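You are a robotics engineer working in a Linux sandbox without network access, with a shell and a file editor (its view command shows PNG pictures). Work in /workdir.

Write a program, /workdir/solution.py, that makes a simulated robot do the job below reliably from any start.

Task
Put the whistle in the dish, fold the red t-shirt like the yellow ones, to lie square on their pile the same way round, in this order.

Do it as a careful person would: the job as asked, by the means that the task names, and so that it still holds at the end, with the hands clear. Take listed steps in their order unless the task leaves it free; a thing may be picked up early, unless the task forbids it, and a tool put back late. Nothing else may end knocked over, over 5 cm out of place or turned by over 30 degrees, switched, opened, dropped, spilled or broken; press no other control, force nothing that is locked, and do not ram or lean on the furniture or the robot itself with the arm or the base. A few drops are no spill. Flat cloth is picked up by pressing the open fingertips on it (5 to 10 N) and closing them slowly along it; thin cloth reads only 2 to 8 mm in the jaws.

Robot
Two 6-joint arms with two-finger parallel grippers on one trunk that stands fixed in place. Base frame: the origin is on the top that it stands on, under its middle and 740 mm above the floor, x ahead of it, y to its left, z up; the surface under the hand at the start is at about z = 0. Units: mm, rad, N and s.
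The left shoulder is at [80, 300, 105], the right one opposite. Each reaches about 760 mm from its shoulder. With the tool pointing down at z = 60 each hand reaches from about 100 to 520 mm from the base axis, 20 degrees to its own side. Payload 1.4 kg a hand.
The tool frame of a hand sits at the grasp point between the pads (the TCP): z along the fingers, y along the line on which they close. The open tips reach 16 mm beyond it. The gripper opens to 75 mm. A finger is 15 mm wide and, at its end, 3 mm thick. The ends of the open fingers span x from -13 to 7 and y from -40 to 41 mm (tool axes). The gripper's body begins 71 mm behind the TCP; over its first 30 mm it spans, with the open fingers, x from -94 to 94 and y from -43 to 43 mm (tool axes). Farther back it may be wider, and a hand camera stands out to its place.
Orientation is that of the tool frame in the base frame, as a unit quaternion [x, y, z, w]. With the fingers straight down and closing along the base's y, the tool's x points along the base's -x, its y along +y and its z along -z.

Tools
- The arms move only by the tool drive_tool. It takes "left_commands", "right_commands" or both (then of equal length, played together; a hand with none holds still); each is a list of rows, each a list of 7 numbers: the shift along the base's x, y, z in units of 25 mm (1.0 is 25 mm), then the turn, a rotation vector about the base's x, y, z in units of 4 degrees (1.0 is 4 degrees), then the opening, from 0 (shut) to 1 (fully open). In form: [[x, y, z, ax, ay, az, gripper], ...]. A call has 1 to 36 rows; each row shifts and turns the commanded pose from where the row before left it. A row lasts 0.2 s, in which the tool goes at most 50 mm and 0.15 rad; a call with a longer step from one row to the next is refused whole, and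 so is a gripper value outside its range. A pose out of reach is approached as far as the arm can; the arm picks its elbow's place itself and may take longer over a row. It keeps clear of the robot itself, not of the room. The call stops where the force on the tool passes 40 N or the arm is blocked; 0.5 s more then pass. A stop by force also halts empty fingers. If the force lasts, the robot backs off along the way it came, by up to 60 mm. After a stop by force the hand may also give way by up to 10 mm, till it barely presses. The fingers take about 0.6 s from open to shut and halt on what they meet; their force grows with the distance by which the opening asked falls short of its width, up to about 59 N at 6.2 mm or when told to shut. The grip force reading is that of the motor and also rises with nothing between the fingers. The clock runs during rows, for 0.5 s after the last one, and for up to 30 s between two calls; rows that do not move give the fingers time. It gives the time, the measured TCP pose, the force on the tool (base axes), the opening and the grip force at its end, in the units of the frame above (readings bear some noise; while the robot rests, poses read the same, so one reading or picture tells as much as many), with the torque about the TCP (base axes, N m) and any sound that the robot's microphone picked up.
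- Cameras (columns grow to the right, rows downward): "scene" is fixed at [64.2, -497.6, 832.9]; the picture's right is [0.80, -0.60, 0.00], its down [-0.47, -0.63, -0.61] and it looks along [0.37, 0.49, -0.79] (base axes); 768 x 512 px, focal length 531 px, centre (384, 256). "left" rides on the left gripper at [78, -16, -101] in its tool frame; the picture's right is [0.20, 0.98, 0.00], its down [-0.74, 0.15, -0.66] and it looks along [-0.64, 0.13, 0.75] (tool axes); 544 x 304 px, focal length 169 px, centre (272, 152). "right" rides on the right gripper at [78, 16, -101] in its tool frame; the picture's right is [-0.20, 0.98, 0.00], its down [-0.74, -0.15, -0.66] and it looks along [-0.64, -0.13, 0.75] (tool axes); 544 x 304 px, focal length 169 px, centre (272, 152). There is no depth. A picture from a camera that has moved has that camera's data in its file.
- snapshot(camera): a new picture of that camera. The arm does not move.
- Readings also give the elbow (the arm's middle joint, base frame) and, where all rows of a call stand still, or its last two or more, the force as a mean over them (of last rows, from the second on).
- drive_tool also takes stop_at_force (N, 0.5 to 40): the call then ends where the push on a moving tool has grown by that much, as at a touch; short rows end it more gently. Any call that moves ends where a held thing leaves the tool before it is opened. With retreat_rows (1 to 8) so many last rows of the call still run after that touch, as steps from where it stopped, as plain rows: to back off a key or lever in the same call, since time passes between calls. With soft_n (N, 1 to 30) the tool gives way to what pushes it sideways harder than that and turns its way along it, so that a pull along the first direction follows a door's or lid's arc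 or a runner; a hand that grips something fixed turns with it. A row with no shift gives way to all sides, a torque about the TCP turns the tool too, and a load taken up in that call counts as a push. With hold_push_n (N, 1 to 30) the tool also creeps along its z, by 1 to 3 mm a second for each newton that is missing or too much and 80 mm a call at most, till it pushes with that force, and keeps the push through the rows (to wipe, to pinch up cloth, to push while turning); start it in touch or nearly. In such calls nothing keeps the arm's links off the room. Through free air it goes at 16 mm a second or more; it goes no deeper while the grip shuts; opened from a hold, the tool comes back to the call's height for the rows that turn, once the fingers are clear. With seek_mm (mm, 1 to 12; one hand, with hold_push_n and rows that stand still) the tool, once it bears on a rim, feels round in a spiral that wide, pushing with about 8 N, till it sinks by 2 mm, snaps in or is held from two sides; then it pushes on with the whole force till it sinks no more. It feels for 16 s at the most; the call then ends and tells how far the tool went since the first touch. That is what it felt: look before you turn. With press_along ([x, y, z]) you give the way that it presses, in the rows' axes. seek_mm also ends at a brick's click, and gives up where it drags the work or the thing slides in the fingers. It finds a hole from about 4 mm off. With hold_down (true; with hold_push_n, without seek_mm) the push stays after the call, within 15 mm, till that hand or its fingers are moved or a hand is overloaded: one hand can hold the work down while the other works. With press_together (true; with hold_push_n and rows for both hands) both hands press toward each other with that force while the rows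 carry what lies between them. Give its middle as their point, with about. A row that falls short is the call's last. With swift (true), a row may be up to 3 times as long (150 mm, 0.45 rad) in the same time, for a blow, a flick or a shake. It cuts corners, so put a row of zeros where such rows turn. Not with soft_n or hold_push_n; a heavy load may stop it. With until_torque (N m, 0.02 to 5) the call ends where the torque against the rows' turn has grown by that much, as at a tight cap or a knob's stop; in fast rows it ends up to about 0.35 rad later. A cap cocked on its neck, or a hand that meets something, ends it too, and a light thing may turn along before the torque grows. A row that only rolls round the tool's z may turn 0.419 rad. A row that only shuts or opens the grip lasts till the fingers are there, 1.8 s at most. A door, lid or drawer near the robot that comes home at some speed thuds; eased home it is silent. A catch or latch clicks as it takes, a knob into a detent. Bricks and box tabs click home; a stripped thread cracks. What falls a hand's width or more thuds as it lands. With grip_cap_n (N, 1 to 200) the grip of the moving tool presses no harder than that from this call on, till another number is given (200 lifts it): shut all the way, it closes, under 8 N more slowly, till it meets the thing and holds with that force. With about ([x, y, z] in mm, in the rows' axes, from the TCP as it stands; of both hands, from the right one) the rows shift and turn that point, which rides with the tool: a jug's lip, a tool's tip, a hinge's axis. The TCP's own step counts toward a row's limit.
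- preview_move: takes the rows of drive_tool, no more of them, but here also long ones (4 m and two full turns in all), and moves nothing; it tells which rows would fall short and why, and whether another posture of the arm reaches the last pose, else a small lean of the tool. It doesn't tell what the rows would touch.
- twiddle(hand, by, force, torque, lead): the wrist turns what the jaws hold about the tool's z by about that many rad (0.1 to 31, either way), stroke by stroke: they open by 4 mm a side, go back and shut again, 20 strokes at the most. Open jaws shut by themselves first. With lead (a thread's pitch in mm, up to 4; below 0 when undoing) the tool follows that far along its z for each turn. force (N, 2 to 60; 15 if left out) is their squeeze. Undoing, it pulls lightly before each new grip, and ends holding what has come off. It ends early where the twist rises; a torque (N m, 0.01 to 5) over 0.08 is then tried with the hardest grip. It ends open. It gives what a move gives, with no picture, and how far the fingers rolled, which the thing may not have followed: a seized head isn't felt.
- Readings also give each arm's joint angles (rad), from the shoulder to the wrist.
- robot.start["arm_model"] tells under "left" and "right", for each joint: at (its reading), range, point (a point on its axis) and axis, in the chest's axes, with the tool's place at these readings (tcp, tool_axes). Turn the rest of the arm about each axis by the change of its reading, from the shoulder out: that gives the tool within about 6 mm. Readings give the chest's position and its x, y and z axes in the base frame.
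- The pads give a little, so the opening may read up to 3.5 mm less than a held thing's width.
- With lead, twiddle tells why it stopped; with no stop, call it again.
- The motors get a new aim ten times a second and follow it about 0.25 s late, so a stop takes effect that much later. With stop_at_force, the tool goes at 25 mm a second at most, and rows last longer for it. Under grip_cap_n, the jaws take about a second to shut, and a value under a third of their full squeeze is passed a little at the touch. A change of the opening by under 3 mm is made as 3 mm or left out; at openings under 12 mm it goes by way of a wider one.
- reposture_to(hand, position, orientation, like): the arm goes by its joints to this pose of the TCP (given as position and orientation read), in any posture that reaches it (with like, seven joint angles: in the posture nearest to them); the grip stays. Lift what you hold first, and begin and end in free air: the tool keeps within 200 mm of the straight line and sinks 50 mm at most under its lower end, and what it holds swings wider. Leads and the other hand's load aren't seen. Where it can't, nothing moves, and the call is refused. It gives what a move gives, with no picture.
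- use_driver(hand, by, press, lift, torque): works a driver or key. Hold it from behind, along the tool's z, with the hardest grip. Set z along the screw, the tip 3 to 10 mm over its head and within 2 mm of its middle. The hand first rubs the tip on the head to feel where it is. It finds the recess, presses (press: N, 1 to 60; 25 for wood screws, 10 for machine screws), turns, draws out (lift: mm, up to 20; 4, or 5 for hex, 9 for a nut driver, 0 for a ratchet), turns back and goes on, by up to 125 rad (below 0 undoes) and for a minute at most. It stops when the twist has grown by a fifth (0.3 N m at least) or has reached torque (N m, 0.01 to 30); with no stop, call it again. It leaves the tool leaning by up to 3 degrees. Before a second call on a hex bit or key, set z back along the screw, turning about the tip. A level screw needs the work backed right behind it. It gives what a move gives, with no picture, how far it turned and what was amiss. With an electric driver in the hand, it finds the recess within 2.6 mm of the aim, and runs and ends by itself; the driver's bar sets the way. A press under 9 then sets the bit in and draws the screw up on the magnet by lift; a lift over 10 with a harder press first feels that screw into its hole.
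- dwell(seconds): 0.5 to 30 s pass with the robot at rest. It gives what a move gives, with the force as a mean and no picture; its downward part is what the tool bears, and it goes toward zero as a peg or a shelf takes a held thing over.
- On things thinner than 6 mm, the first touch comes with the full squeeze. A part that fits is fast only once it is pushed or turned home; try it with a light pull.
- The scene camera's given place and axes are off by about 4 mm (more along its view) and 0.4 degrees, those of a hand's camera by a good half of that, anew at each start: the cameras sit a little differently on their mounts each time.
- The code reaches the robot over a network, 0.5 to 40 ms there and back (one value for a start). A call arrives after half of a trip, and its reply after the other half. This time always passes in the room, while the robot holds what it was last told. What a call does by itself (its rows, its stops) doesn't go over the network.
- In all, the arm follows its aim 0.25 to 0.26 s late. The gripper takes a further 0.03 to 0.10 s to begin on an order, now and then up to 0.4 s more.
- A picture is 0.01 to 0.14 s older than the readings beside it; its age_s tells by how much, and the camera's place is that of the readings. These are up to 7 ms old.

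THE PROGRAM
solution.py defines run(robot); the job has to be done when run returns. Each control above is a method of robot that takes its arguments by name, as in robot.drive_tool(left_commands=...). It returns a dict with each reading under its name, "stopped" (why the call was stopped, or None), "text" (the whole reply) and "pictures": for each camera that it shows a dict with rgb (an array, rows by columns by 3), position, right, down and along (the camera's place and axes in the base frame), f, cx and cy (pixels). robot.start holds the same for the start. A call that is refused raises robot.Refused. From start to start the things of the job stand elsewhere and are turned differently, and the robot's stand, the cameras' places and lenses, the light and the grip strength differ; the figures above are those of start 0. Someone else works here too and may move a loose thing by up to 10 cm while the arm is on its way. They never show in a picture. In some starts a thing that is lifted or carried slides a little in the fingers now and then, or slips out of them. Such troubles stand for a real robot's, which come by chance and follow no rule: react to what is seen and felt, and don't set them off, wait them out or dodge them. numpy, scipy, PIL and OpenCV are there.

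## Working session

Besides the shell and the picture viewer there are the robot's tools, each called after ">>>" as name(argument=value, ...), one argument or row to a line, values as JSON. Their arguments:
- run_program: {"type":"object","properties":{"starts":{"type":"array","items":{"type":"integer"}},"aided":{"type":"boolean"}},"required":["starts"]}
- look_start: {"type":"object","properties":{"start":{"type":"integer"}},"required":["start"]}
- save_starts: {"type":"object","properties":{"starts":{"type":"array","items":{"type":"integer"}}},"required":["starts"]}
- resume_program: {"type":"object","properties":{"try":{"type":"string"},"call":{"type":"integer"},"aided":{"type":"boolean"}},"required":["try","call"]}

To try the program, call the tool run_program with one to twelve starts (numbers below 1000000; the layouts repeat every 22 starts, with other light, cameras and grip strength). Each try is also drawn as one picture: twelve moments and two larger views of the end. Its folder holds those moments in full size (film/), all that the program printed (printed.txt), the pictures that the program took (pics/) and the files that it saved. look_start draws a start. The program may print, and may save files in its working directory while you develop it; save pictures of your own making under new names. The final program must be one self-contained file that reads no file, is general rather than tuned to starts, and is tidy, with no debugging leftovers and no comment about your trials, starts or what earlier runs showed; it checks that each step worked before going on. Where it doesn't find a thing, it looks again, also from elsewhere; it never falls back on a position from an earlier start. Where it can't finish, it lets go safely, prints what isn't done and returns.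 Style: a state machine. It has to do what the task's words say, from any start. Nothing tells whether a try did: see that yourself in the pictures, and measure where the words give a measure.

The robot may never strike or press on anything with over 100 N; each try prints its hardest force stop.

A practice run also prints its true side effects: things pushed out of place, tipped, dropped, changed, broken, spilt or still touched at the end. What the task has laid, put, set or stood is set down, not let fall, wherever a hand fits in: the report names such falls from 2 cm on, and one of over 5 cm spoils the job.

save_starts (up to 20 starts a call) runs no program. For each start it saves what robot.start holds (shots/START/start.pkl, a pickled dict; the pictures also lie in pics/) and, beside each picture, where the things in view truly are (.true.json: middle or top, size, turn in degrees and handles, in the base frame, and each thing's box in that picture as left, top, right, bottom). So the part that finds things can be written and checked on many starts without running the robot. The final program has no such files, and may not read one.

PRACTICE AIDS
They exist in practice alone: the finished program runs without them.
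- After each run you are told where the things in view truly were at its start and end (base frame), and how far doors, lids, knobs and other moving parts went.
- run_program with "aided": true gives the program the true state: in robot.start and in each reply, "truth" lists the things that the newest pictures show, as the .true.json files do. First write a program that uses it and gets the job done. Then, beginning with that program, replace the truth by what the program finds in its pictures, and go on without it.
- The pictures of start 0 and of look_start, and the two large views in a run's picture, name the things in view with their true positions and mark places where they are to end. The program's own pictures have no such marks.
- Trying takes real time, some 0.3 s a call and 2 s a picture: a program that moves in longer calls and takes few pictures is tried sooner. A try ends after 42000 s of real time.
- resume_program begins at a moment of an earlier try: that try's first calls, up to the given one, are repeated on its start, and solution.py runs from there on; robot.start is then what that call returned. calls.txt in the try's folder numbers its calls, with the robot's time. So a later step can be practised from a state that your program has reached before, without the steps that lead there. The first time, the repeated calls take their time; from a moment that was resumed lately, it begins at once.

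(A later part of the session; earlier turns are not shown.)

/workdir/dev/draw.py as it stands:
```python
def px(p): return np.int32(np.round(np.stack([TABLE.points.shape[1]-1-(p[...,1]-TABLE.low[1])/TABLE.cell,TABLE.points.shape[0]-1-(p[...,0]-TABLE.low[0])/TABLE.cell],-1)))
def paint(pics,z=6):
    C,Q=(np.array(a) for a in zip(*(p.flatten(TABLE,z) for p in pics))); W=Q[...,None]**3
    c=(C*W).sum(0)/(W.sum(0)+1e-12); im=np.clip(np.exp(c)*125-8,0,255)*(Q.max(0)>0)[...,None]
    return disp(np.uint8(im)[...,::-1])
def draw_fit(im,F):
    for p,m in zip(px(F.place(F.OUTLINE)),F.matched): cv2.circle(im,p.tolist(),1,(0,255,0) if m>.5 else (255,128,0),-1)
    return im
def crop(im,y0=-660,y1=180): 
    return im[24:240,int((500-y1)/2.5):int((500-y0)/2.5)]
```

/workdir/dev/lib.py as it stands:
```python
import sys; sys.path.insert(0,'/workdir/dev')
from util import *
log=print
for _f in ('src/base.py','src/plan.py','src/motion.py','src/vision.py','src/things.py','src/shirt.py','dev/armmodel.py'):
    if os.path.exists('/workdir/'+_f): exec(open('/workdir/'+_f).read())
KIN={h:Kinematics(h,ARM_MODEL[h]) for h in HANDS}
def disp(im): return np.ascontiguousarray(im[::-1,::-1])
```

```bash
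cd /workdir && cat dev/late.py dev/hang.py dev/peeks.py dev/res.py && R=70 SC=2.0 COLS=6 python3 dev/late.py 054 'half|stack' && ls runs/054_start177
```

```text
"""late.py RUN 'regex' [starts]: crops round the cloth for looks whose last step matches"""
exec(open('/workdir/dev/lib.py').read()); exec(open('/workdir/dev/draw.py').read())
import re
ims=[]; R=int(os.environ.get('R',64)); sc=float(os.environ.get('SC',2)); RY=int(os.environ.get('RY',R))
for d in sorted(sum((glob.glob(f'/workdir/runs/{r}_start*') for r in sys.argv[1].split(',')),[])):
    if sys.argv[3:] and d.split('start')[-1] not in sys.argv[3:]: continue
    prev=None
    for f in sorted(glob.glob(d+'/look_*.pkl')):
        L=pickle.load(open(f,'rb')); last=(L['history'] or [''])[-1]
        same=prev==L['history']; prev=L['history']
        if (same and not os.environ.get('ALL')) or not re.search(sys.argv[2],last): continue
        c=np.float32(L['colours']); rg=c[...,0]-c[...,1]; gb=c[...,1]-c[...,2]; red=(rg-gb>.35)&(rg>.45)&(L['quality']>0)
        m=blobs(TABLE.closed(TABLE.opened(red,3),15))[0]; P=TABLE.points[m]; ctr=(P.min(0)+P.max(0))/2
        im=disp(L['im'][...,::-1]); u,v=px(ctr)
        im=np.pad(im,((200,200),(200,200),(0,0)))[v+200-R:v+200+R,u+200-RY:u+200+RY]
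        im=cv2.resize(im,None,fx=sc,fy=sc,interpolation=cv2.INTER_CUBIC)
        for t in L['truth'] or []:
            if t['name']=='red t-shirt' and not os.environ.get('NOT'):
                for k,p in enumerate(t['own_corners']+[t['neck']]): cv2.putText(im,'HHSSN'[k],np.int32((px(np.array(p))-(u-RY,v-R))*sc+(-3,3)).tolist(),0,.35,(255,255,255),1)
        cv2.putText(im,f"{d.split('/')[-1][:3]}/{d.split('start')[-1]}.{int(f[-6:-4])} {last}",(3,13),0,.45,(0,255,255),1); ims.append(im)
montage(ims,int(os.environ.get('COLS',5)),'/workdir/dev/m0.png')
"""hang.py RUN [starts]: hands and true cloth points at the peeks of the stack, in the pile's frame (first: in the packet's)"""
import sys,glob,json,re,numpy as np,pickle
from scipy.spatial.transform import Rotation as R
def f(p): return '%4.0f %4.0f %4.0f'%tuple(p)
for d in sorted(glob.glob(f'/workdir/runs/{sys.argv[1]}_start*')):
    if sys.argv[2:] and d.split('start')[-1] not in sys.argv[2:]: continue
    txt=open(d+'/log.txt').read()
    if 'STATE stack' not in txt: continue
    print(d[-12:])
    Y=[t for fn in sorted(glob.glob(d+'/state_*.json'))[:12] for t in json.load(open(fn))['truth'] or [] if 'yellow' in t['name'] and t['centre'][2]>30][0]
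    for part in txt.split('STATE stack')[1:int(__import__('os').environ.get('N',1))+1]:
      part=part.split('STATE')[0]
      for j,n in enumerate(re.findall(r'PEEK (\d+)',part)):
        st=json.load(open(f'{d}/state_{int(n):03d}.json')); s=[t for t in st['truth'] if t['name']=='red t-shirt']
        tips=[np.array(st[h+'_position'])+16*R.from_quat(st[h+'_orientation']).as_matrix()[:,2] for h in ('left','right')]
        if not s: continue
        s=s[0]; o=np.array(Y['centre'])*(1,1,0); a=np.radians(Y['yaw']-90)
        if j==0: o=(tips[0]+tips[1])/2*(1,1,0); v=tips[0]-tips[1]; a=np.arctan2(v[1],v[0])-np.pi/2
        M=R.from_rotvec([0,0,a]).as_matrix(); L=lambda p:f((np.array(p)-o)@M)
        H=sorted(s['own_corners'][:2],key=lambda p:-((np.array(p)-o)@M)[1])
        print(' ',j,'l',L(tips[0]),'r',L(tips[1]),'| N',L(s['neck']),'| Hl',L(H[0]),'Hr',L(H[1]),'| S',L(s['own_corners'][2]),',',L(s['own_corners'][3]),'| c',L(s['centre']),'top',s['top_z'])
"""peeks.py RUN state which cams [starts]: crops of the peeks (which: 0,1,2; cams: s,l,r)"""
exec(open('/workdir/dev/lib.py').read()); exec(open('/workdir/dev/draw.py').read())
import re
S=int(os.environ.get('SIZE',400)); MM=float(os.environ.get('MM',170)); ims=[]
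for d in sorted(glob.glob(f'/workdir/runs/{sys.argv[1]}_start*')):
    if sys.argv[5:] and d.split('start')[-1] not in sys.argv[5:]: continue
    parts=open(d+'/log.txt').read().split('STATE '+sys.argv[2])
    if len(parts)<2: continue
    ns=re.findall(r'PEEK (\d+)',parts[int(os.environ.get('N',1))].split('STATE')[0])
    for j in map(int,sys.argv[3].split(',')):
        if j>=len(ns): continue
        P=pickle.load(open(f'{d}/peek_{int(ns[j]):03d}.pkl','rb')); l,r=vec(*P['readings']['left_position']),vec(*P['readings']['right_position'])
        for cam in sys.argv[4].split(','):
            c=P['pics'][dict(s='scene',l='left',r='right')[cam]]; c={k:np.array(v) if isinstance(v,list) else v for k,v in c.items()}; rgb=cv2.imdecode(c['rgb'],1)[...,::-1]
            if cam=='s':
                m=(l+r)/2; m=m-UP*100 if m[2]>200 else m-(X*90 if m[1]>90 else Y*80*(sys.argv[2]=='stack')); uv,z=project(c,m); k=int(MM*c['f']/z); h,w=rgb.shape[:2]; u,v=np.clip(uv.astype(int),k,(w-k,h-k))
                im=cv2.resize(rgb[v-k:v+k,u-k:u+k],(S,S),interpolation=cv2.INTER_CUBIC)
            else: im=cv2.resize(np.pad(rgb[:,52:492],((68,68),(0,0),(0,0))),(S,S),interpolation=cv2.INTER_CUBIC)
            cv2.putText(im,f"{d[-3:]} {j}{cam}",(3,14),0,.5,(0,255,255),1); ims.append(im)
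montage(ims,int(os.environ.get('COLS',4)),'/workdir/dev/m0.png')
def run(robot):
    job=Job(Traced(robot))
    if job.robot.start['time']>5:
        job.survey(); job.dish=job.search(find_dish,job.free_table(),job.look(1)); job.keep_off()
        job.whistle_done=True; job.history=list(RESUME); job.survey=lambda:'inspect'; job.find_whistle=lambda:'done'
        for s in STOP_AT: setattr(job,s,lambda:'done')
        globals().update(SET)
    job.run()
calls.txt
film
film.png
log.txt
look_01.pkl
look_02.pkl
look_03.pkl
look_04.pkl
look_05.pkl
look_06.pkl
look_07.pkl
look_08.pkl
peek_042.pkl
peek_053.pkl
peek_056.pkl
peek_069.pkl
peek_072.pkl
peek_075.pkl
peek_078.pkl
peek_081.pkl
pics
printed.txt
solution.py
state_001.json
state_002.json
state_003.json
state_004.json
state_005.json
state_006.json
state_007.json
state_008.json
state_009.json
state_010.json
state_011.json
state_012.json
state_013.json
state_014.json
state_015.json
state_016.json
state_017.json
state_018.json
state_019.json
state_020.json
state_021.json
state_022.json
state_023.json
state_024.json
state_025.json
state_026.json
state_027.json
state_028.json
state_029.json
state_030.json
state_031.json
state_032.json
state_033.json
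state_034.json
state_035.json
state_036.json
state_037.json
state_038.json
state_039.json
state_040.json
state_041.json
state_042.json
state_043.json
state_044.json
state_045.json
state_046.json
state_047.json
state_048.json
state_049.json
state_050.json
state_051.json
state_052.json
state_053.json
state_054.json
state_055.json
state_056.json
state_057.json
state_058.json
state_059.json
state_060.json
state_061.json
state_062.json
state_063.json
state_064.json
state_065.json
state_066.json
state_067.json
state_068.json
state_069.json
state_070.json
state_071.json
state_072.json
state_073.json
state_074.json
state_075.json
state_076.json
state_077.json
state_078.json
state_079.json
state_080.json
state_081.json
state_082.json
state_083.json
state_084.json
state_085.json
state_086.json
state_087.json
state_088.json
state_089.json
```

View /workdir/dev/m0.png

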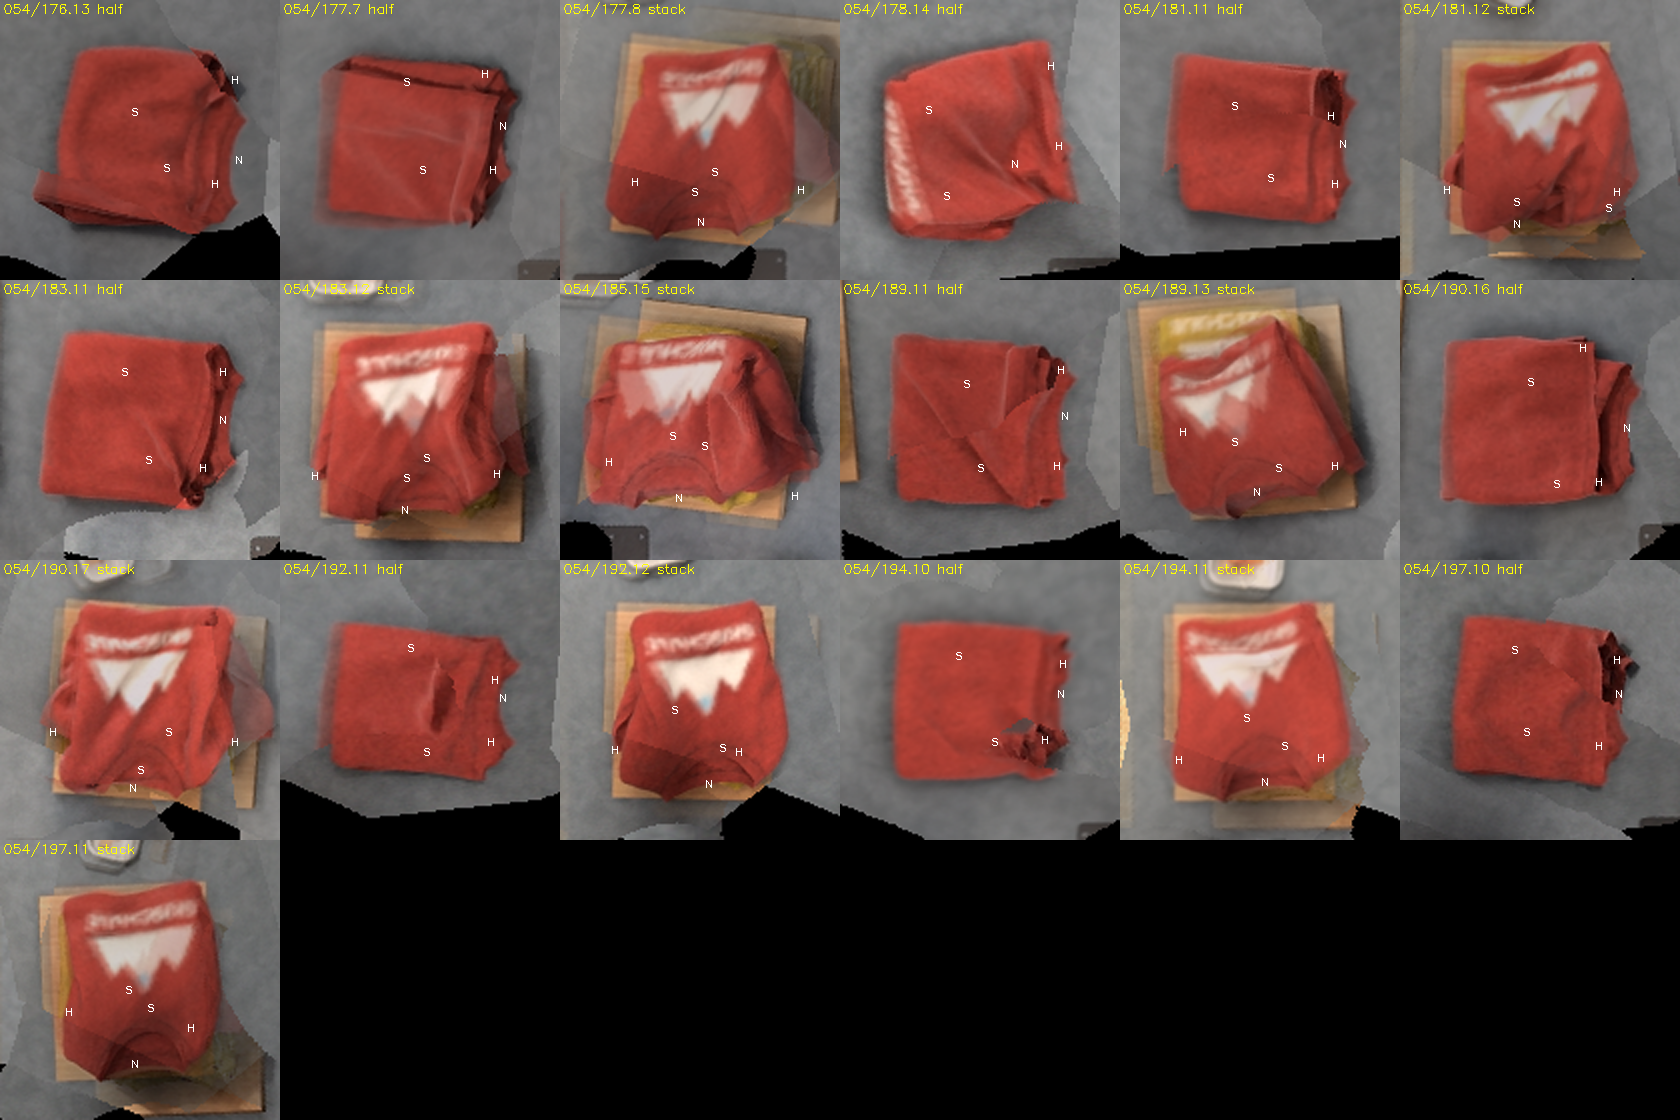

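```bash
cd /workdir && python3 dev/hang.py 054 | grep -v '^  [456]' ; cat dev/tsize.py; python3 dev/tsize.py 054 'stack'
```

```text
054_start177
  0 l    0   72   11 r   -0  -72   10 | N  178   64    2 | Hl  136  121   20 Hr  181    3   16 | S   96  -18   11 ,   50   81    6 | c   69   30   11 top 37.0
  1 l  -75   66  295 r  -90  -51  290 | N -105   78   98 | Hl  -42  115  136 Hr  -63  -50   81 | S  -69   32  140 ,  -74   68  168 | c  -70   31  205 top 323.0
  2 l   99   64   69 r   93  -50   76 | N  -91   51   52 | Hl  -28   85   51 Hr  -73  -81   57 | S  -30    2   55 ,  -49   23   59 | c   25   17   64 top 90.0
  3 l  -82   63  279 r  -89  -54  310 | N -105   41   87 | Hl  -53  100  109 Hr  -73  -85  105 | S  -75   32  117 ,  -78   19  136 | c  -77   17  199 top 308.0
054_start181
  0 l   -0   66   11 r    0  -66    5 | N  186   15    2 | Hl  165   50    7 Hr  179  -38   20 | S  102  -37   14 ,   51   47    6 | c   71    4   11 top 38.0
  1 l  -80   66  301 r  -88  -79  301 | N -122   33   86 | Hl  -63   96  124 Hr  -67 -118   99 | S  -63    9  138 ,  -80  -41  107 | c  -83   -1  201 top 319.0
  2 l  104   64   70 r   99  -80   70 | N -106   43   51 | Hl  -30   98   54 Hr  -71  -95   15 | S  -43    0   63 ,  -86  -51   56 | c   10   -3   64 top 89.0
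  3 l  -85   64  284 r  -88  -77  316 | N  -88   20   70 | Hl  -62   95  110 Hr  -94 -135  115 | S  -63    9  124 ,  -84  -74  112 | c  -84   -9  198 top 328.0
054_start183
  0 l   -0   60   10 r    0  -60    6 | N  192   14    2 | Hl  183   72   10 Hr  172  -50   12 | S  106  -45   14 ,   65   61    5 | c   75    5   10 top 36.0
  1 l  -80   62  307 r  -89  -67  305 | N  -85   24   98 | Hl  -47  110  138 Hr -108  -57  119 | S  -80    5  146 ,  -92   34  181 | c  -84   13  219 top 325.0
  2 l  106   54   67 r   97  -74   74 | N -103   32   51 | Hl  -23  107   17 Hr  -75  -97   43 | S  -46   -5   53 ,  -30    8   65 | c   20    3   61 top 91.0
  3 l  -84   62  298 r  -90  -68  317 | N  -85   -5   98 | Hl  -74  110  123 Hr -103  -89  130 | S  -75  -10  140 ,  -90   -7  166 | c  -88    0  217 top 333.0
054_start185
  0 l    0   73   19 r   -0  -73   13 | N  180   32    2 | Hl  150   86   33 Hr  214  -38   14 | S   65  -47   15 ,   51   58    7 | c   78   10   11 top 39.0
  1 l  -96   81  284 r -111  -43  284 | N  -85   72  112 | Hl    3   91  132 Hr -103  -75   55 | S  -89  -15  184 ,  -79   60  203 | c  -80   20  208 top 326.0
  2 l   99   69   68 r   92  -45   71 | N  -68   38   53 | Hl  -24   94   38 Hr  -93 -108   46 | S    8  -32   58 ,   15   47   62 | c   30   10   60 top 85.0
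  3 l  -99   78  276 r -111  -45  304 | N  -97   40  109 | Hl  -23   92  114 Hr  -95 -127   89 | S  -90  -27  183 , -101   39  186 | c  -91    9  210 top 312.0
054_start189
  0 l   -0   65   13 r    0  -65    9 | N  172   53    2 | Hl  149  109   17 Hr  177  -10    9 | S   88  -37   15 ,   49   61    9 | c   64   17   11 top 45.0
  1 l -100   76  294 r -105  -52  289 | N -113   45   83 | Hl  -60   86  121 Hr  -92  -49   90 | S -107   -4  154 , -114   60  195 | c -100   19  204 top 305.0
  2 l   98   59   72 r   88  -61   74 | N  -94   39   51 | Hl  -27   81   51 Hr  -96  -72   57 | S  -39  -14   60 ,    1   44   80 | c   18    8   65 top 95.0
  3 l -102   69  271 r -106  -53  307 | N -119    0   83 | Hl  -70   88  103 Hr -104 -106  111 | S -102  -26  143 , -119   25  172 | c -103    2  201 top 312.0
054_start190
  0 l    0   66   10 r    0  -66    8 | N  196   33    2 | Hl  124  121    2 Hr  175  -40   11 | S  124  -52   12 ,   71   65    5 | c   74   13   11 top 35.0
  1 l  -82   77  309 r  -89  -52  305 | N -101   28   84 | Hl  -87  121  151 Hr  -78  -77  121 | S  -56   -2  135 ,  -90    5  158 | c  -80   16  213 top 320.0
  2 l  106   62   68 r  101  -59   71 | N -102   26   51 | Hl   -6  117   25 Hr  -42 -105   22 | S  -33   -3   56 ,  -23   -6   61 | c   30    7   61 top 93.0
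  3 l  -87   74  300 r  -90  -55  317 | N  -96    7   87 | Hl  -90  121  140 Hr  -97 -112  134 | S  -82   -7  130 ,  -79  -28  158 | c  -86    8  213 top 320.0
054_start192
  0 l    0   58   10 r   -0  -58   12 | N  174   30    2 | Hl  157   50    5 Hr  170  -26   11 | S   97  -54   14 ,   52   68    6 | c   65    7   12 top 38.0
  1 l  -84   62  304 r  -85  -66  295 | N  -93   40   98 | Hl  -39  109  146 Hr  -68  -18  114 | S  -83  -19  150 ,  -85   69  208 | c  -79   18  217 top 322.0
  2 l  105   63   68 r  103  -64   74 | N  -91   30   51 | Hl  -17   96   47 Hr  -65  -23   59 | S  -34  -30   68 ,    7   57   77 | c   30    9   66 top 90.0
  3 l  -89   59  292 r  -86  -70  311 | N -100   -2   98 | Hl  -54  105  128 Hr  -72  -47  120 | S  -79  -19  135 ,  -95   41  195 | c  -86    2  216 top 325.0
054_start194
  0 l    0   63   11 r   -0  -63   10 | N  173   13    2 | Hl  171   51    6 Hr  155  -47   14 | S   93  -50   13 ,   49   54    8 | c   61    4   12 top 44.0
  1 l  -91   65  288 r  -97  -63  290 | N -114   31   93 | Hl  -72  108  114 Hr  -92  -36  113 | S  -81  -12  139 ,  -80   41  171 | c  -91   17  209 top 313.0
  2 l   96   63   68 r   94  -66   70 | N  -94   35   53 | Hl  -64  106   31 Hr  -73  -41   65 | S  -38  -13   57 ,  -13   45   61 | c   22   16   61 top 90.0
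  3 l  -95   62  278 r  -99  -66  307 | N -124    3   97 | Hl  -77  101   99 Hr -102  -61  124 | S  -80  -20  131 ,  -92   28  176 | c  -96    5  211 top 327.0
054_start197
  0 l    0   60   10 r   -0  -60   10 | N  167   13    2 | Hl  158   58   12 Hr  149  -51   21 | S   57  -46   15 ,   41   52    7 | c   53    2   11 top 35.0
  1 l  -87   62  287 r  -95  -76  286 | N -120   16   92 | Hl  -61   86  121 Hr  -91  -43  126 | S  -86  -32  179 ,  -89   36  201 | c  -92    3  217 top 316.0
  2 l   97   55   67 r   86  -81   73 | N  -91   33   51 | Hl  -19   86   62 Hr  -63  -43   54 | S   -8  -35   55 ,    3   27   69 | c   29   -1   65 top 95.0
  3 l  -89   63  279 r  -95  -76  297 | N -104    8   96 | Hl  -34   86  121 Hr  -95  -57  132 | S  -83  -14  151 ,  -85    4  185 | c  -89    1  217 top 323.0
import sys,glob,pickle,re,numpy as np
for d in sorted(sum((glob.glob(f'/workdir/runs/{r}_start*') for r in sys.argv[1].split(',')),[])):
    prev=None
    for f in sorted(glob.glob(d+'/look_*.pkl')):
        L=pickle.load(open(f,'rb')); last=(L['history'] or [''])[-1]; same=prev==L['history']; prev=L['history']
        if same or not re.search(sys.argv[2],last): continue
        for t in L['truth'] or []:
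            if t['name']=='red t-shirt':
                if len(sys.argv)>3: print(t); sys.exit()
                c=np.array(t['corners']); print(d.split('/')[-1],last,'size',t.get('size'),'top',t['top_z'],'open',t['lies_open'],'sides',np.linalg.norm((c-np.roll(c,1,0))[:,:2],axis=1).round(),'ctr',t['centre'],'hem gap',np.linalg.norm(np.subtract(*t['own_corners'][:2])).round())
054_start177 stack size None top 90.0 open 0.31 sides [191. 240. 190. 163.] ctr [299.0, 227.0, 62.0] hem gap 209.0
054_start181 stack size None top 95.0 open 0.32 sides [195. 238. 191. 170.] ctr [297.0, 246.0, 60.0] hem gap 217.0
054_start183 stack size None top 90.0 open 0.33 sides [203. 211. 190. 192.] ctr [308.0, 218.0, 61.0] hem gap 227.0
054_start185 stack size None top 88.0 open 0.31 sides [182. 234. 197. 186.] ctr [277.0, 106.0, 59.0] hem gap 240.0
054_start189 stack size None top 96.0 open 0.27 sides [185. 202. 188. 166.] ctr [288.0, 175.0, 63.0] hem gap 197.0
054_start190 stack size None top 88.0 open 0.33 sides [232. 163. 176. 224.] ctr [315.0, 208.0, 60.0] hem gap 228.0
054_start192 stack size None top 91.0 open 0.29 sides [201. 192. 209. 147.] ctr [320.0, 242.0, 63.0] hem gap 154.0
054_start194 stack size None top 86.0 open 0.29 sides [195. 222. 185. 169.] ctr [319.0, 260.0, 62.0] hem gap 178.0
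054_start197 stack size None top 91.0 open 0.29 sides [197. 176. 206. 167.] ctr [319.0, 273.0, 64.0] hem gap 154.0
```

```bash
cd /workdir && SIZE=330 COLS=6 python3 dev/peeks.py 054 stack 0,1,2 s 177 181 183 190 192 194 197 189
```

```text
(no output)
```

View /workdir/dev/m0.png

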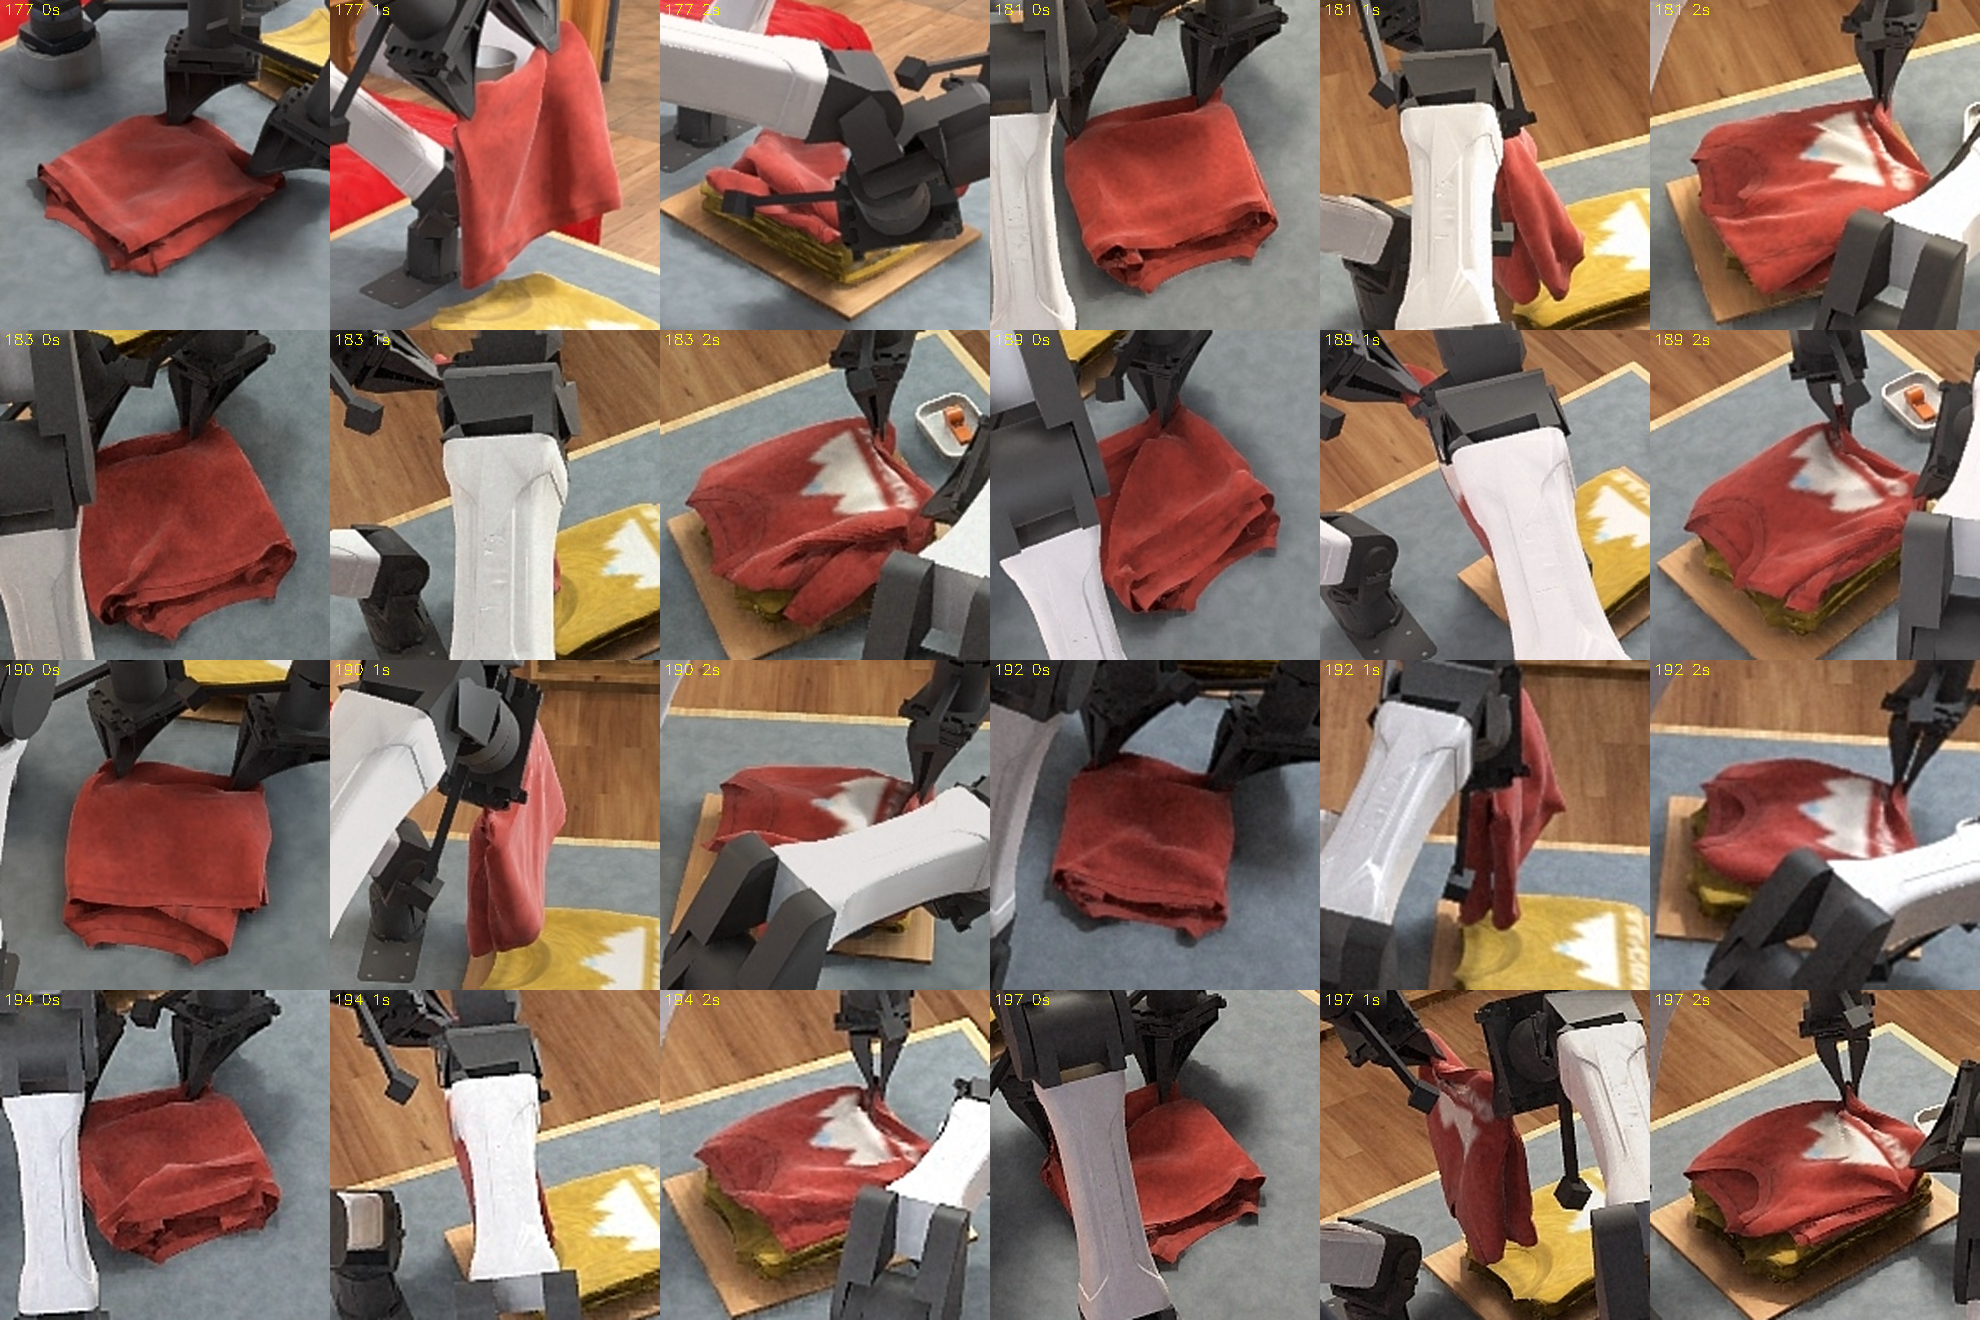

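```bash
cd /workdir && ls dev/old; for r in $(ls runs | cut -c1-3 | sort -u | tail -28); do d=$(ls -d runs/${r}_* | head -1); n=$(ls -d runs/${r}_* | wc -l); echo "$r n=$n stack:$(grep -l 'STATE stack' runs/${r}_*/log.txt 2>/dev/null | wc -l) $(grep -A1 'def stack' $d/solution.py | grep '"""' | cut -c9-150 | tr '\n' ' ')"; done
```

```text
base.py
exp5lib.py
motion.py
plan.py
src_040
src_042
src_043
src_046
src_050
src_051
src_053
src_054
027 n=1 stack:0 
028 n=1 stack:0 
029 n=1 stack:0 
030 n=1 stack:0 
031 n=1 stack:0 
032 n=1 stack:0 
033 n=1 stack:0 
034 n=1 stack:0 
035 n=1 stack:0 
036 n=1 stack:0 
037 n=1 stack:0 
038 n=12 stack:0 """Lift the strip by its shoulders, lay its lower half on the pile and bring the upper half back over it.""" 
039 n=12 stack:4 """Lift the strip by its shoulders, lay its lower half on the pile and bring the upper half back over it.""" 
040 n=12 stack:0 """Lift the folded shirt by its fold, set its collar on the pile's near edge and lay it away from the robot.""" 
041 n=6 stack:0 """Lift the folded shirt by its fold, set its collar on the pile's near edge and lay it away from the robot.""" 
042 n=12 stack:6 """Lift the folded shirt by its fold, set its collar on the pile's near edge and lay it away from the robot.""" 
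043 n=12 stack:6 """Lift the folded shirt by its fold, set its collar on the pile's near edge and lay it away from the robot.""" 
044 n=1 stack:1 """Lift the folded shirt by shoulders and hem, set its fold on the pile's far edge and lay it toward the robot.""" 
045 n=1 stack:1 """Lift the folded shirt by shoulders and hem, set its fold on the pile's far edge and lay it toward the robot.""" 
046 n=1 stack:1 """Lift the folded shirt by collar and hem, hang it behind the pile and draw it onto it toward the robot.""" 
047 n=1 stack:1 """Lift the folded shirt by collar and hem, hang it behind the pile and draw it onto it toward the robot.""" 
048 n=1 stack:1 """Lift the folded shirt by collar and hem, hang it behind the pile and draw it onto it toward the robot.""" 
049 n=1 stack:1 """Lift the folded shirt by collar and hem, hang it behind the pile and draw it onto it toward the robot.""" 
050 n=1 stack:1 """Lift the folded shirt by collar and hem, hang it behind the pile and draw it onto it toward the robot.""" 
051 n=1 stack:1 """Lift the folded shirt by its fold, set its collar on that of the pile and lay it down from there.""" 
052 n=1 stack:0 """Lift the folded shirt by its fold, set its collar on that of the pile and lay it down from there.""" 
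053 n=12 stack:9 """Lift the folded shirt by its fold, set its collar on that of the pile and lay it down from there.""" 
054 n=12 stack:9 """Lift the folded shirt by its fold, set its collar on that of the pile and lay it down from there.""" 
```

```bash
cd /workdir && R=70 SC=2.0 COLS=7 python3 dev/late.py 039,042,043,044,045,046,047,048,049,050,051,053 'stack' ; for r in 044 045 046 047 048 049 050; do echo == $r; sed -n '/STATE stack/,/STATE check/p' runs/${r}_*/log.txt | grep -E '^\[[0-9]+\] (w|snap.*scene)|TROUBLE' | cut -c1-230 | tail -14; done | head -120
```

```text
== 044
[43] snap 28 scene {own_corners:[[188,-144,15],[283,-140,5],[193,-26,15],[263,14,6]] neck:[236,-122,2] lies_open:0.28 top_z:39}
[46] w317 t293.8 | l [218, 354, 126] F[0, 0, 0] w23.2 g0 | r [224, 182, 118] F[0, 2, 1] w22.8 g0 
[49] w320 t297.2 | l [313, -122, 76] F[-1, 1, 0] w58.0 g0 | r [140, -132, 93] F[1, 1, 2] w57.6 g0 
[52] w338 t299.4 | l [317, -136, 29] F[0, 0, 2] w58.0 g0 | r [138, -132, 28] F[0, 0, 1] w57.6 g0 
[53] w405 t303.9 | l [302, -126, 26] F[3, -2, 5] w3.2 g51 | r [158, -110, 18] F[-1, -1, 5] w3.2 g51 
[54] snap 35 scene {own_corners:[[183,-144,12],[282,-149,5],[197,-30,14],[268,7,6]] neck:[235,-126,2] lies_open:0.27 top_z:38}
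[57] w434 t305.2 | l [304, -100, 58] F[2, -2, 1] w3.2 g51 | r [151, -114, 73] F[0, 0, -2] w3.2 g51 
[58] w517 t310.7 | l [428, 349, 301] F[0, -2, 0] w3.2 g51 | r [435, 182, 290] F[-3, -3, -4] w2.8 g50 
[59] snap 38 scene {own_corners:[[440,174,311],[461,325,280],[362,176,44],[408,233,67]] neck:[432,121,2] lies_open:0.22 top_z:316}
[62] w583 t314.1 | l [216, 355, 96] F[0, -1, 1] w2.8 g51 | r [224, 193, 96] F[1, 2, 1] w2.8 g51 
[63] w602 t315.0 | l [210, 358, 82] F[2, -2, 1] w2.8 g52 | r [223, 189, 74] F[1, 3, 1] w2.8 g51 
[64] w616 t315.7 | l [210, 359, 80] F[0, -2, 0] w2.8 g51 | r [224, 188, 76] F[1, 5, 1] w2.8 g51 
[65] snap 41 scene {own_corners:[[212,228,104],[222,326,62],[366,172,44],[399,237,56]] neck:[437,124,2] lies_open:0.38 top_z:104}
[68] w654 t318.0 | l [205, 363, 159] F[0, -1, -1] w22.8 g0 | r [220, 159, 147] F[-1, -2, -1] w22.8 g0 
== 045
[44] snap 28 scene {own_corners:[[195,-109,19],[291,-105,9],[196,-15,15],[264,21,6]] neck:[239,-115,2] lies_open:0.29 top_z:39}
[47] w264 t287.5 | l [225, 364, 125] F[2, 1, 1] w22.0 g0 | r [231, 195, 122] F[0, 0, 0] w22.4 g0 
[50] w268 t290.8 | l [334, -102, 78] F[-4, 2, -1] w66.4 g0 | r [143, -112, 91] F[-1, -1, 0] w66.4 g0 
[53] w277 t292.8 | l [327, -103, 37] F[0, 0, 0] w66.4 g0 | r [149, -109, 27] F[0, 1, 1] w66.4 g0 
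[54] w344 t297.2 | l [307, -97, 26] F[3, 0, 6] w4.4 g49 | r [167, -84, 21] F[-2, -2, 5] w4.0 g49 
[55] snap 35 scene {own_corners:[[200,-106,8],[293,-114,5],[204,-18,16],[273,14,6]] neck:[238,-119,2] lies_open:0.27 top_z:40}
[58] w369 t298.6 | l [304, -72, 55] F[0, -1, -1] w4.0 g48 | r [158, -83, 74] F[0, 0, -1] w4.0 g47 
[59] w437 t303.9 | l [429, 347, 297] F[0, -2, 0] w4.0 g48 | r [430, 181, 280] F[0, 1, -1] w3.6 g46 
[60] snap 38 scene {own_corners:[[425,230,306],[449,326,271],[433,267,185],[452,307,161]] neck:[469,268,287] lies_open:0.11 top_z:312}
[63] w485 t306.9 | l [227, 348, 94] F[0, -1, 1] w4.0 g47 | r [220, 198, 97] F[1, 2, 0] w3.6 g46 
[64] w508 t308.0 | l [221, 354, 84] F[1, -3, 1] w4.0 g48 | r [221, 197, 79] F[0, 8, 2] w3.6 g46 
[65] w527 t308.9 | l [221, 355, 82] F[2, -6, 1] w4.0 g48 | r [221, 193, 81] F[1, 8, 0] w3.6 g46 
[66] snap 41 scene {own_corners:[[193,243,86],[225,332,57],[286,277,66],[323,315,66]] neck:[227,284,97] lies_open:0.23 top_z:99}
[69] w550 t311.3 | l [220, 369, 161] F[1, 0, 1] w22.0 g0 | r [220, 150, 141] F[1, 0, -1] w22.4 g0 
== 046
[50] w236 t294.3 | l [331, -106, 79] F[1, -1, 1] w64.4 g0 | r [168, -127, 92] F[0, -1, -1] w64.0 g0 
[53] w244 t296.5 | l [327, -104, 34] F[0, 0, 2] w64.4 g0 | r [168, -111, 26] F[0, -1, 2] w64.0 g0 
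[54] w284 t300.4 | l [306, -95, 26] F[2, 1, 6] w2.8 g51 | r [173, -81, 21] F[0, -2, 6] w6.4 g19 
[55] snap 35 scene {own_corners:[[187,-83,24],[284,-109,5],[200,-11,16],[269,20,6]] neck:[234,-105,12] lies_open:0.26 top_z:40}
[58] w307 t302.1 | l [297, -75, 56] F[-1, 0, -1] w2.8 g51 | r [168, -85, 74] F[0, 0, -1] w4.8 g51 
[59] w366 t307.9 | l [454, 354, 244] F[2, 0, 2] w2.8 g51 | r [456, 204, 223] F[0, 1, -1] w4.8 g51 
[60] w375 t308.8 | l [454, 355, 228] F[1, -2, 2] w2.8 g51 | r [456, 206, 220] F[-2, -2, -2] w4.8 g51 
[61] w382 t309.5 | l [454, 357, 227] F[0, -2, 0] w2.8 g51 | r [458, 206, 222] F[-3, -3, -3] w4.8 g51 
[62] snap 38 scene {own_corners:[[447,220,240],[484,333,209],[457,239,131],[472,286,102]] neck:[469,223,227] lies_open:0.12 top_z:247}
[65] w425 t312.6 | l [227, 356, 92] F[0, -2, 0] w2.4 g51 | r [227, 212, 82] F[1, 5, 2] w4.4 g51 
[66] w439 t313.6 | l [215, 359, 82] F[3, -2, 3] w2.4 g51 | r [221, 212, 82] F[1, 4, 1] w4.8 g52 
[67] w448 t314.3 | l [215, 359, 82] F[1, -3, 0] w2.4 g51 | r [220, 211, 82] F[2, 5, 0] w4.8 g51 
[68] snap 41 scene {own_corners:[[212,229,92],[221,333,76],[301,269,60],[325,322,68]] neck:[228,235,85] lies_open:0.24 top_z:113}
[71] w476 t316.5 | l [208, 366, 159] F[0, 0, -1] w22.4 g0 | r [207, 180, 141] F[2, 2, 1] w22.8 g0 
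== 047
[43] snap 28 scene {own_corners:[[190,-120,18],[290,-116,8],[196,-17,15],[266,21,6]] neck:[238,-115,2] lies_open:0.28 top_z:36}
[46] w233 t289.9 | l [206, 354, 131] F[0, -1, 0] w22.0 g0 | r [214, 198, 120] F[0, 1, 1] w23.2 g0 
[49] w237 t293.2 | l [333, -87, 82] F[1, -1, 1] w44.0 g0 | r [156, -124, 94] F[2, -1, 2] w48.0 g0 
[52] w244 t295.2 | l [329, -98, 39] F[0, 0, 0] w44.0 g0 | r [156, -119, 28] F[-1, 1, 1] w48.0 g0 
[53] w271 t298.2 | l [313, -101, 22] F[1, -1, 3] w2.0 g51 | r [172, -97, 19] F[0, -2, 4] w2.0 g51 
[54] snap 35 scene {own_corners:[[196,-110,11],[275,-117,6],[196,-12,14],[266,22,6]] neck:[228,-109,2] lies_open:0.26 top_z:36}
[57] w302 t300.1 | l [301, -83, 61] F[0, 1, 0] w1.6 g51 | r [165, -104, 72] F[0, 0, -2] w2.0 g51 
[58] w354 t306.0 | l [453, 346, 245] F[-1, -1, 0] w1.6 g51 | r [456, 193, 232] F[-3, -4, -3] w1.6 g50 
[59] w363 t306.9 | l [453, 351, 232] F[2, 0, 1] w1.6 g51 | r [457, 195, 226] F[-1, -2, -1] w1.6 g51 
[60] snap 38 scene {own_corners:[[503,192,208],[487,349,188],[372,178,41],[413,233,42]] neck:[436,114,2] lies_open:0.26 top_z:227}
[63] w396 t310.0 | l [216, 350, 99] F[0, 0, 1] w1.6 g51 | r [214, 194, 81] F[0, 2, 1] w1.6 g51 
[64] w407 t310.9 | l [207, 351, 85] F[0, 0, 2] w1.6 g51 | r [214, 194, 81] F[0, 0, -1] w1.6 g51 
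[65] snap 41 scene {own_corners:[[220,183,80],[246,335,81],[378,172,40],[407,237,51]] neck:[455,130,2] lies_open:0.39 top_z:97}
[68] w434 t313.5 | l [186, 371, 143] F[0, 1, 0] w22.8 g0 | r [184, 174, 142] F[0, 0, 0] w22.4 g0 
== 048
[46] w308 t290.6 | l [226, 341, 132] F[1, 0, 0] w23.2 g0 | r [224, 205, 122] F[0, 0, 0] w22.4 g0 
[49] w312 t293.5 | l [318, -93, 76] F[1, 0, 0] w62.0 g0 | r [171, -120, 92] F[0, 0, 1] w62.4 g0 
[52] w321 t295.6 | l [326, -111, 35] F[0, 0, 0] w62.0 g0 | r [172, -115, 29] F[1, 0, 1] w62.4 g0 
[53] w381 t299.0 | l [306, -105, 26] F[2, -1, 5] w6.0 g28 | r [180, -88, 21] F[0, -3, 6] w6.8 g6 
[54] snap 35 scene {own_corners:[[208,-93,15],[292,-123,5],[211,-20,17],[280,10,6]] neck:[244,-120,2] lies_open:0.25 top_z:36}
[57] w416 t300.9 | l [295, -78, 59] F[1, -2, -1] w5.2 g51 | r [178, -88, 77] F[0, 1, 0] w6.8 g6 
[58] w523 t306.8 | l [448, 340, 235] F[-1, -1, -1] w4.8 g51 | r [449, 200, 221] F[-1, 1, 0] w4.8 g51 
[59] w535 t307.7 | l [453, 344, 227] F[-1, -1, -1] w4.8 g51 | r [452, 203, 203] F[-2, -2, -1] w4.8 g51 
[60] w547 t308.7 | l [454, 344, 225] F[0, 0, 1] w4.8 g51 | r [458, 204, 219] F[-4, -4, -2] w4.8 g51 
[61] snap 38 scene {own_corners:[[456,240,238],[478,326,202],[451,273,126],[471,325,100]] neck:[473,286,221] lies_open:0.10 top_z:242}
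[64] w604 t311.9 | l [227, 340, 93] F[0, -2, 1] w5.2 g51 | r [222, 209, 94] F[0, 1, -1] w4.4 g51 
[65] w621 t312.8 | l [220, 338, 87] F[2, -2, 2] w5.2 g51 | r [222, 205, 81] F[1, 3, 1] w4.4 g51 
[66] snap 41 scene {own_corners:[[210,246,86],[221,316,58],[298,280,55],[328,329,71]] neck:[215,288,75] lies_open:0.23 top_z:102}
[69] w661 t315.2 | l [183, 360, 147] F[-1, 0, -1] w22.0 g0 | r [195, 174, 128] F[1, 0, -1] w22.4 g0 
== 049
[65] w497 t313.2 | l [237, 333, 85] F[1, -3, 2] w3.6 g51 | r [220, 202, 80] F[1, 6, 0] w3.2 g51 
[66] snap 41 scene {own_corners:[[207,235,85],[252,319,59],[329,294,59],[347,339,68]] neck:[319,300,71] lies_open:0.26 top_z:107}
[67] snap 42 scene {own_corners:[[207,235,85],[252,319,59],[329,294,59],[347,339,68]] neck:[319,300,71] lies_open:0.26 top_z:107}
[70] w521 t314.9 | l [268, 328, 128] F[0, 0, -1] w3.6 g51 | r [251, 200, 133] F[0, -1, -1] w3.2 g50 
[71] w556 t317.8 | l [454, 333, 221] F[-3, -1, -2] w3.6 g51 | r [457, 198, 244] F[2, 2, 0] w3.2 g51 
[72] w567 t318.8 | l [455, 333, 215] F[0, -2, 2] w3.6 g51 | r [462, 195, 234] F[-2, 1, 0] w3.2 g51 
[73] w575 t319.5 | l [454, 333, 208] F[0, -1, 2] w3.6 g50 | r [464, 196, 227] F[-2, 0, -2] w3.2 g51 
[74] snap 45 scene {own_corners:[[449,223,243],[473,320,171],[461,278,86],[447,311,82]] neck:[478,283,126] lies_open:0.13 top_z:243}
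[77] w615 t322.5 | l [251, 333, 95] F[0, -2, 0] w3.6 g51 | r [218, 207, 101] F[0, 2, 0] w3.2 g51 
[78] w631 t323.6 | l [244, 332, 85] F[1, -3, 2] w3.6 g51 | r [215, 203, 83] F[2, 5, 1] w3.2 g51 
[79] w642 t324.4 | l [244, 333, 84] F[0, -3, 1] w3.6 g51 | r [215, 202, 83] F[3, 5, 0] w3.2 g50 
[80] snap 48 scene {own_corners:[[203,234,87],[258,322,56],[351,299,59],[355,332,67]] neck:[328,295,67] lies_open:0.26 top_z:105}
[81] snap 49 scene {own_corners:[[203,234,87],[258,322,56],[351,299,59],[355,332,67]] neck:[328,295,67] lies_open:0.26 top_z:105}
[84] w679 t327.2 | l [208, 364, 145] F[-1, 1, -2] w22.4 g0 | r [181, 164, 134] F[1, 2, 0] w22.0 g0 
== 050
[79] w657 t323.5 | l [254, 333, 83] F[2, 0, 2] w4.4 g51 | r [218, 204, 86] F[1, 1, 0] w3.2 g51 
[80] w668 t324.2 | l [254, 333, 83] F[1, 1, 0] w4.4 g51 | r [217, 203, 82] F[1, 1, 1] w3.2 g51 
[81] snap 48 scene {own_corners:[[204,223,88],[272,339,78],[310,263,58],[340,313,68]] neck:[222,274,64] lies_open:0.23 top_z:111}
[82] snap 49 scene {own_corners:[[204,223,88],[272,339,78],[310,263,58],[340,313,68]] neck:[222,274,64] lies_open:0.23 top_z:111}
[85] w696 t325.8 | l [293, 328, 122] F[-1, -1, 0] w4.4 g51 | r [241, 207, 137] F[1, 0, -2] w3.2 g50 
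[86] w737 t329.0 | l [452, 334, 197] F[1, 0, 1] w4.0 g51 | r [456, 210, 256] F[-2, -2, -2] w3.2 g51 
[87] w747 t329.9 | l [453, 327, 190] F[1, 1, 0] w4.0 g51 | r [465, 205, 242] F[3, 3, 1] w3.2 g51 
[88] snap 52 scene {own_corners:[[449,223,255],[456,344,176],[448,254,121],[461,306,103]] neck:[449,264,211] lies_open:0.11 top_z:264}
[91] w794 t333.1 | l [264, 333, 88] F[2, -1, 1] w4.0 g51 | r [211, 208, 100] F[1, -1, 0] w3.2 g52 
[92] w810 t334.0 | l [261, 330, 85] F[1, 1, 0] w4.0 g51 | r [206, 207, 89] F[0, -1, 1] w3.2 g51 
[93] w823 t334.7 | l [260, 330, 84] F[1, 1, 0] w4.0 g52 | r [205, 207, 84] F[1, -1, 2] w3.2 g51 
[94] snap 55 scene {own_corners:[[192,228,91],[279,338,81],[307,264,57],[335,308,68]] neck:[222,275,64] lies_open:0.23 top_z:113}
[95] snap 56 scene {own_corners:[[192,227,91],[279,338,81],[306,264,57],[335,308,68]] neck:[222,275,64] lies_open:0.23 top_z:113}
[98] w863 t337.5 | l [219, 353, 144] F[-1, 0, -2] w22.0 g0 | r [164, 177, 131] F[1, 2, -1] w22.4 g0 
```

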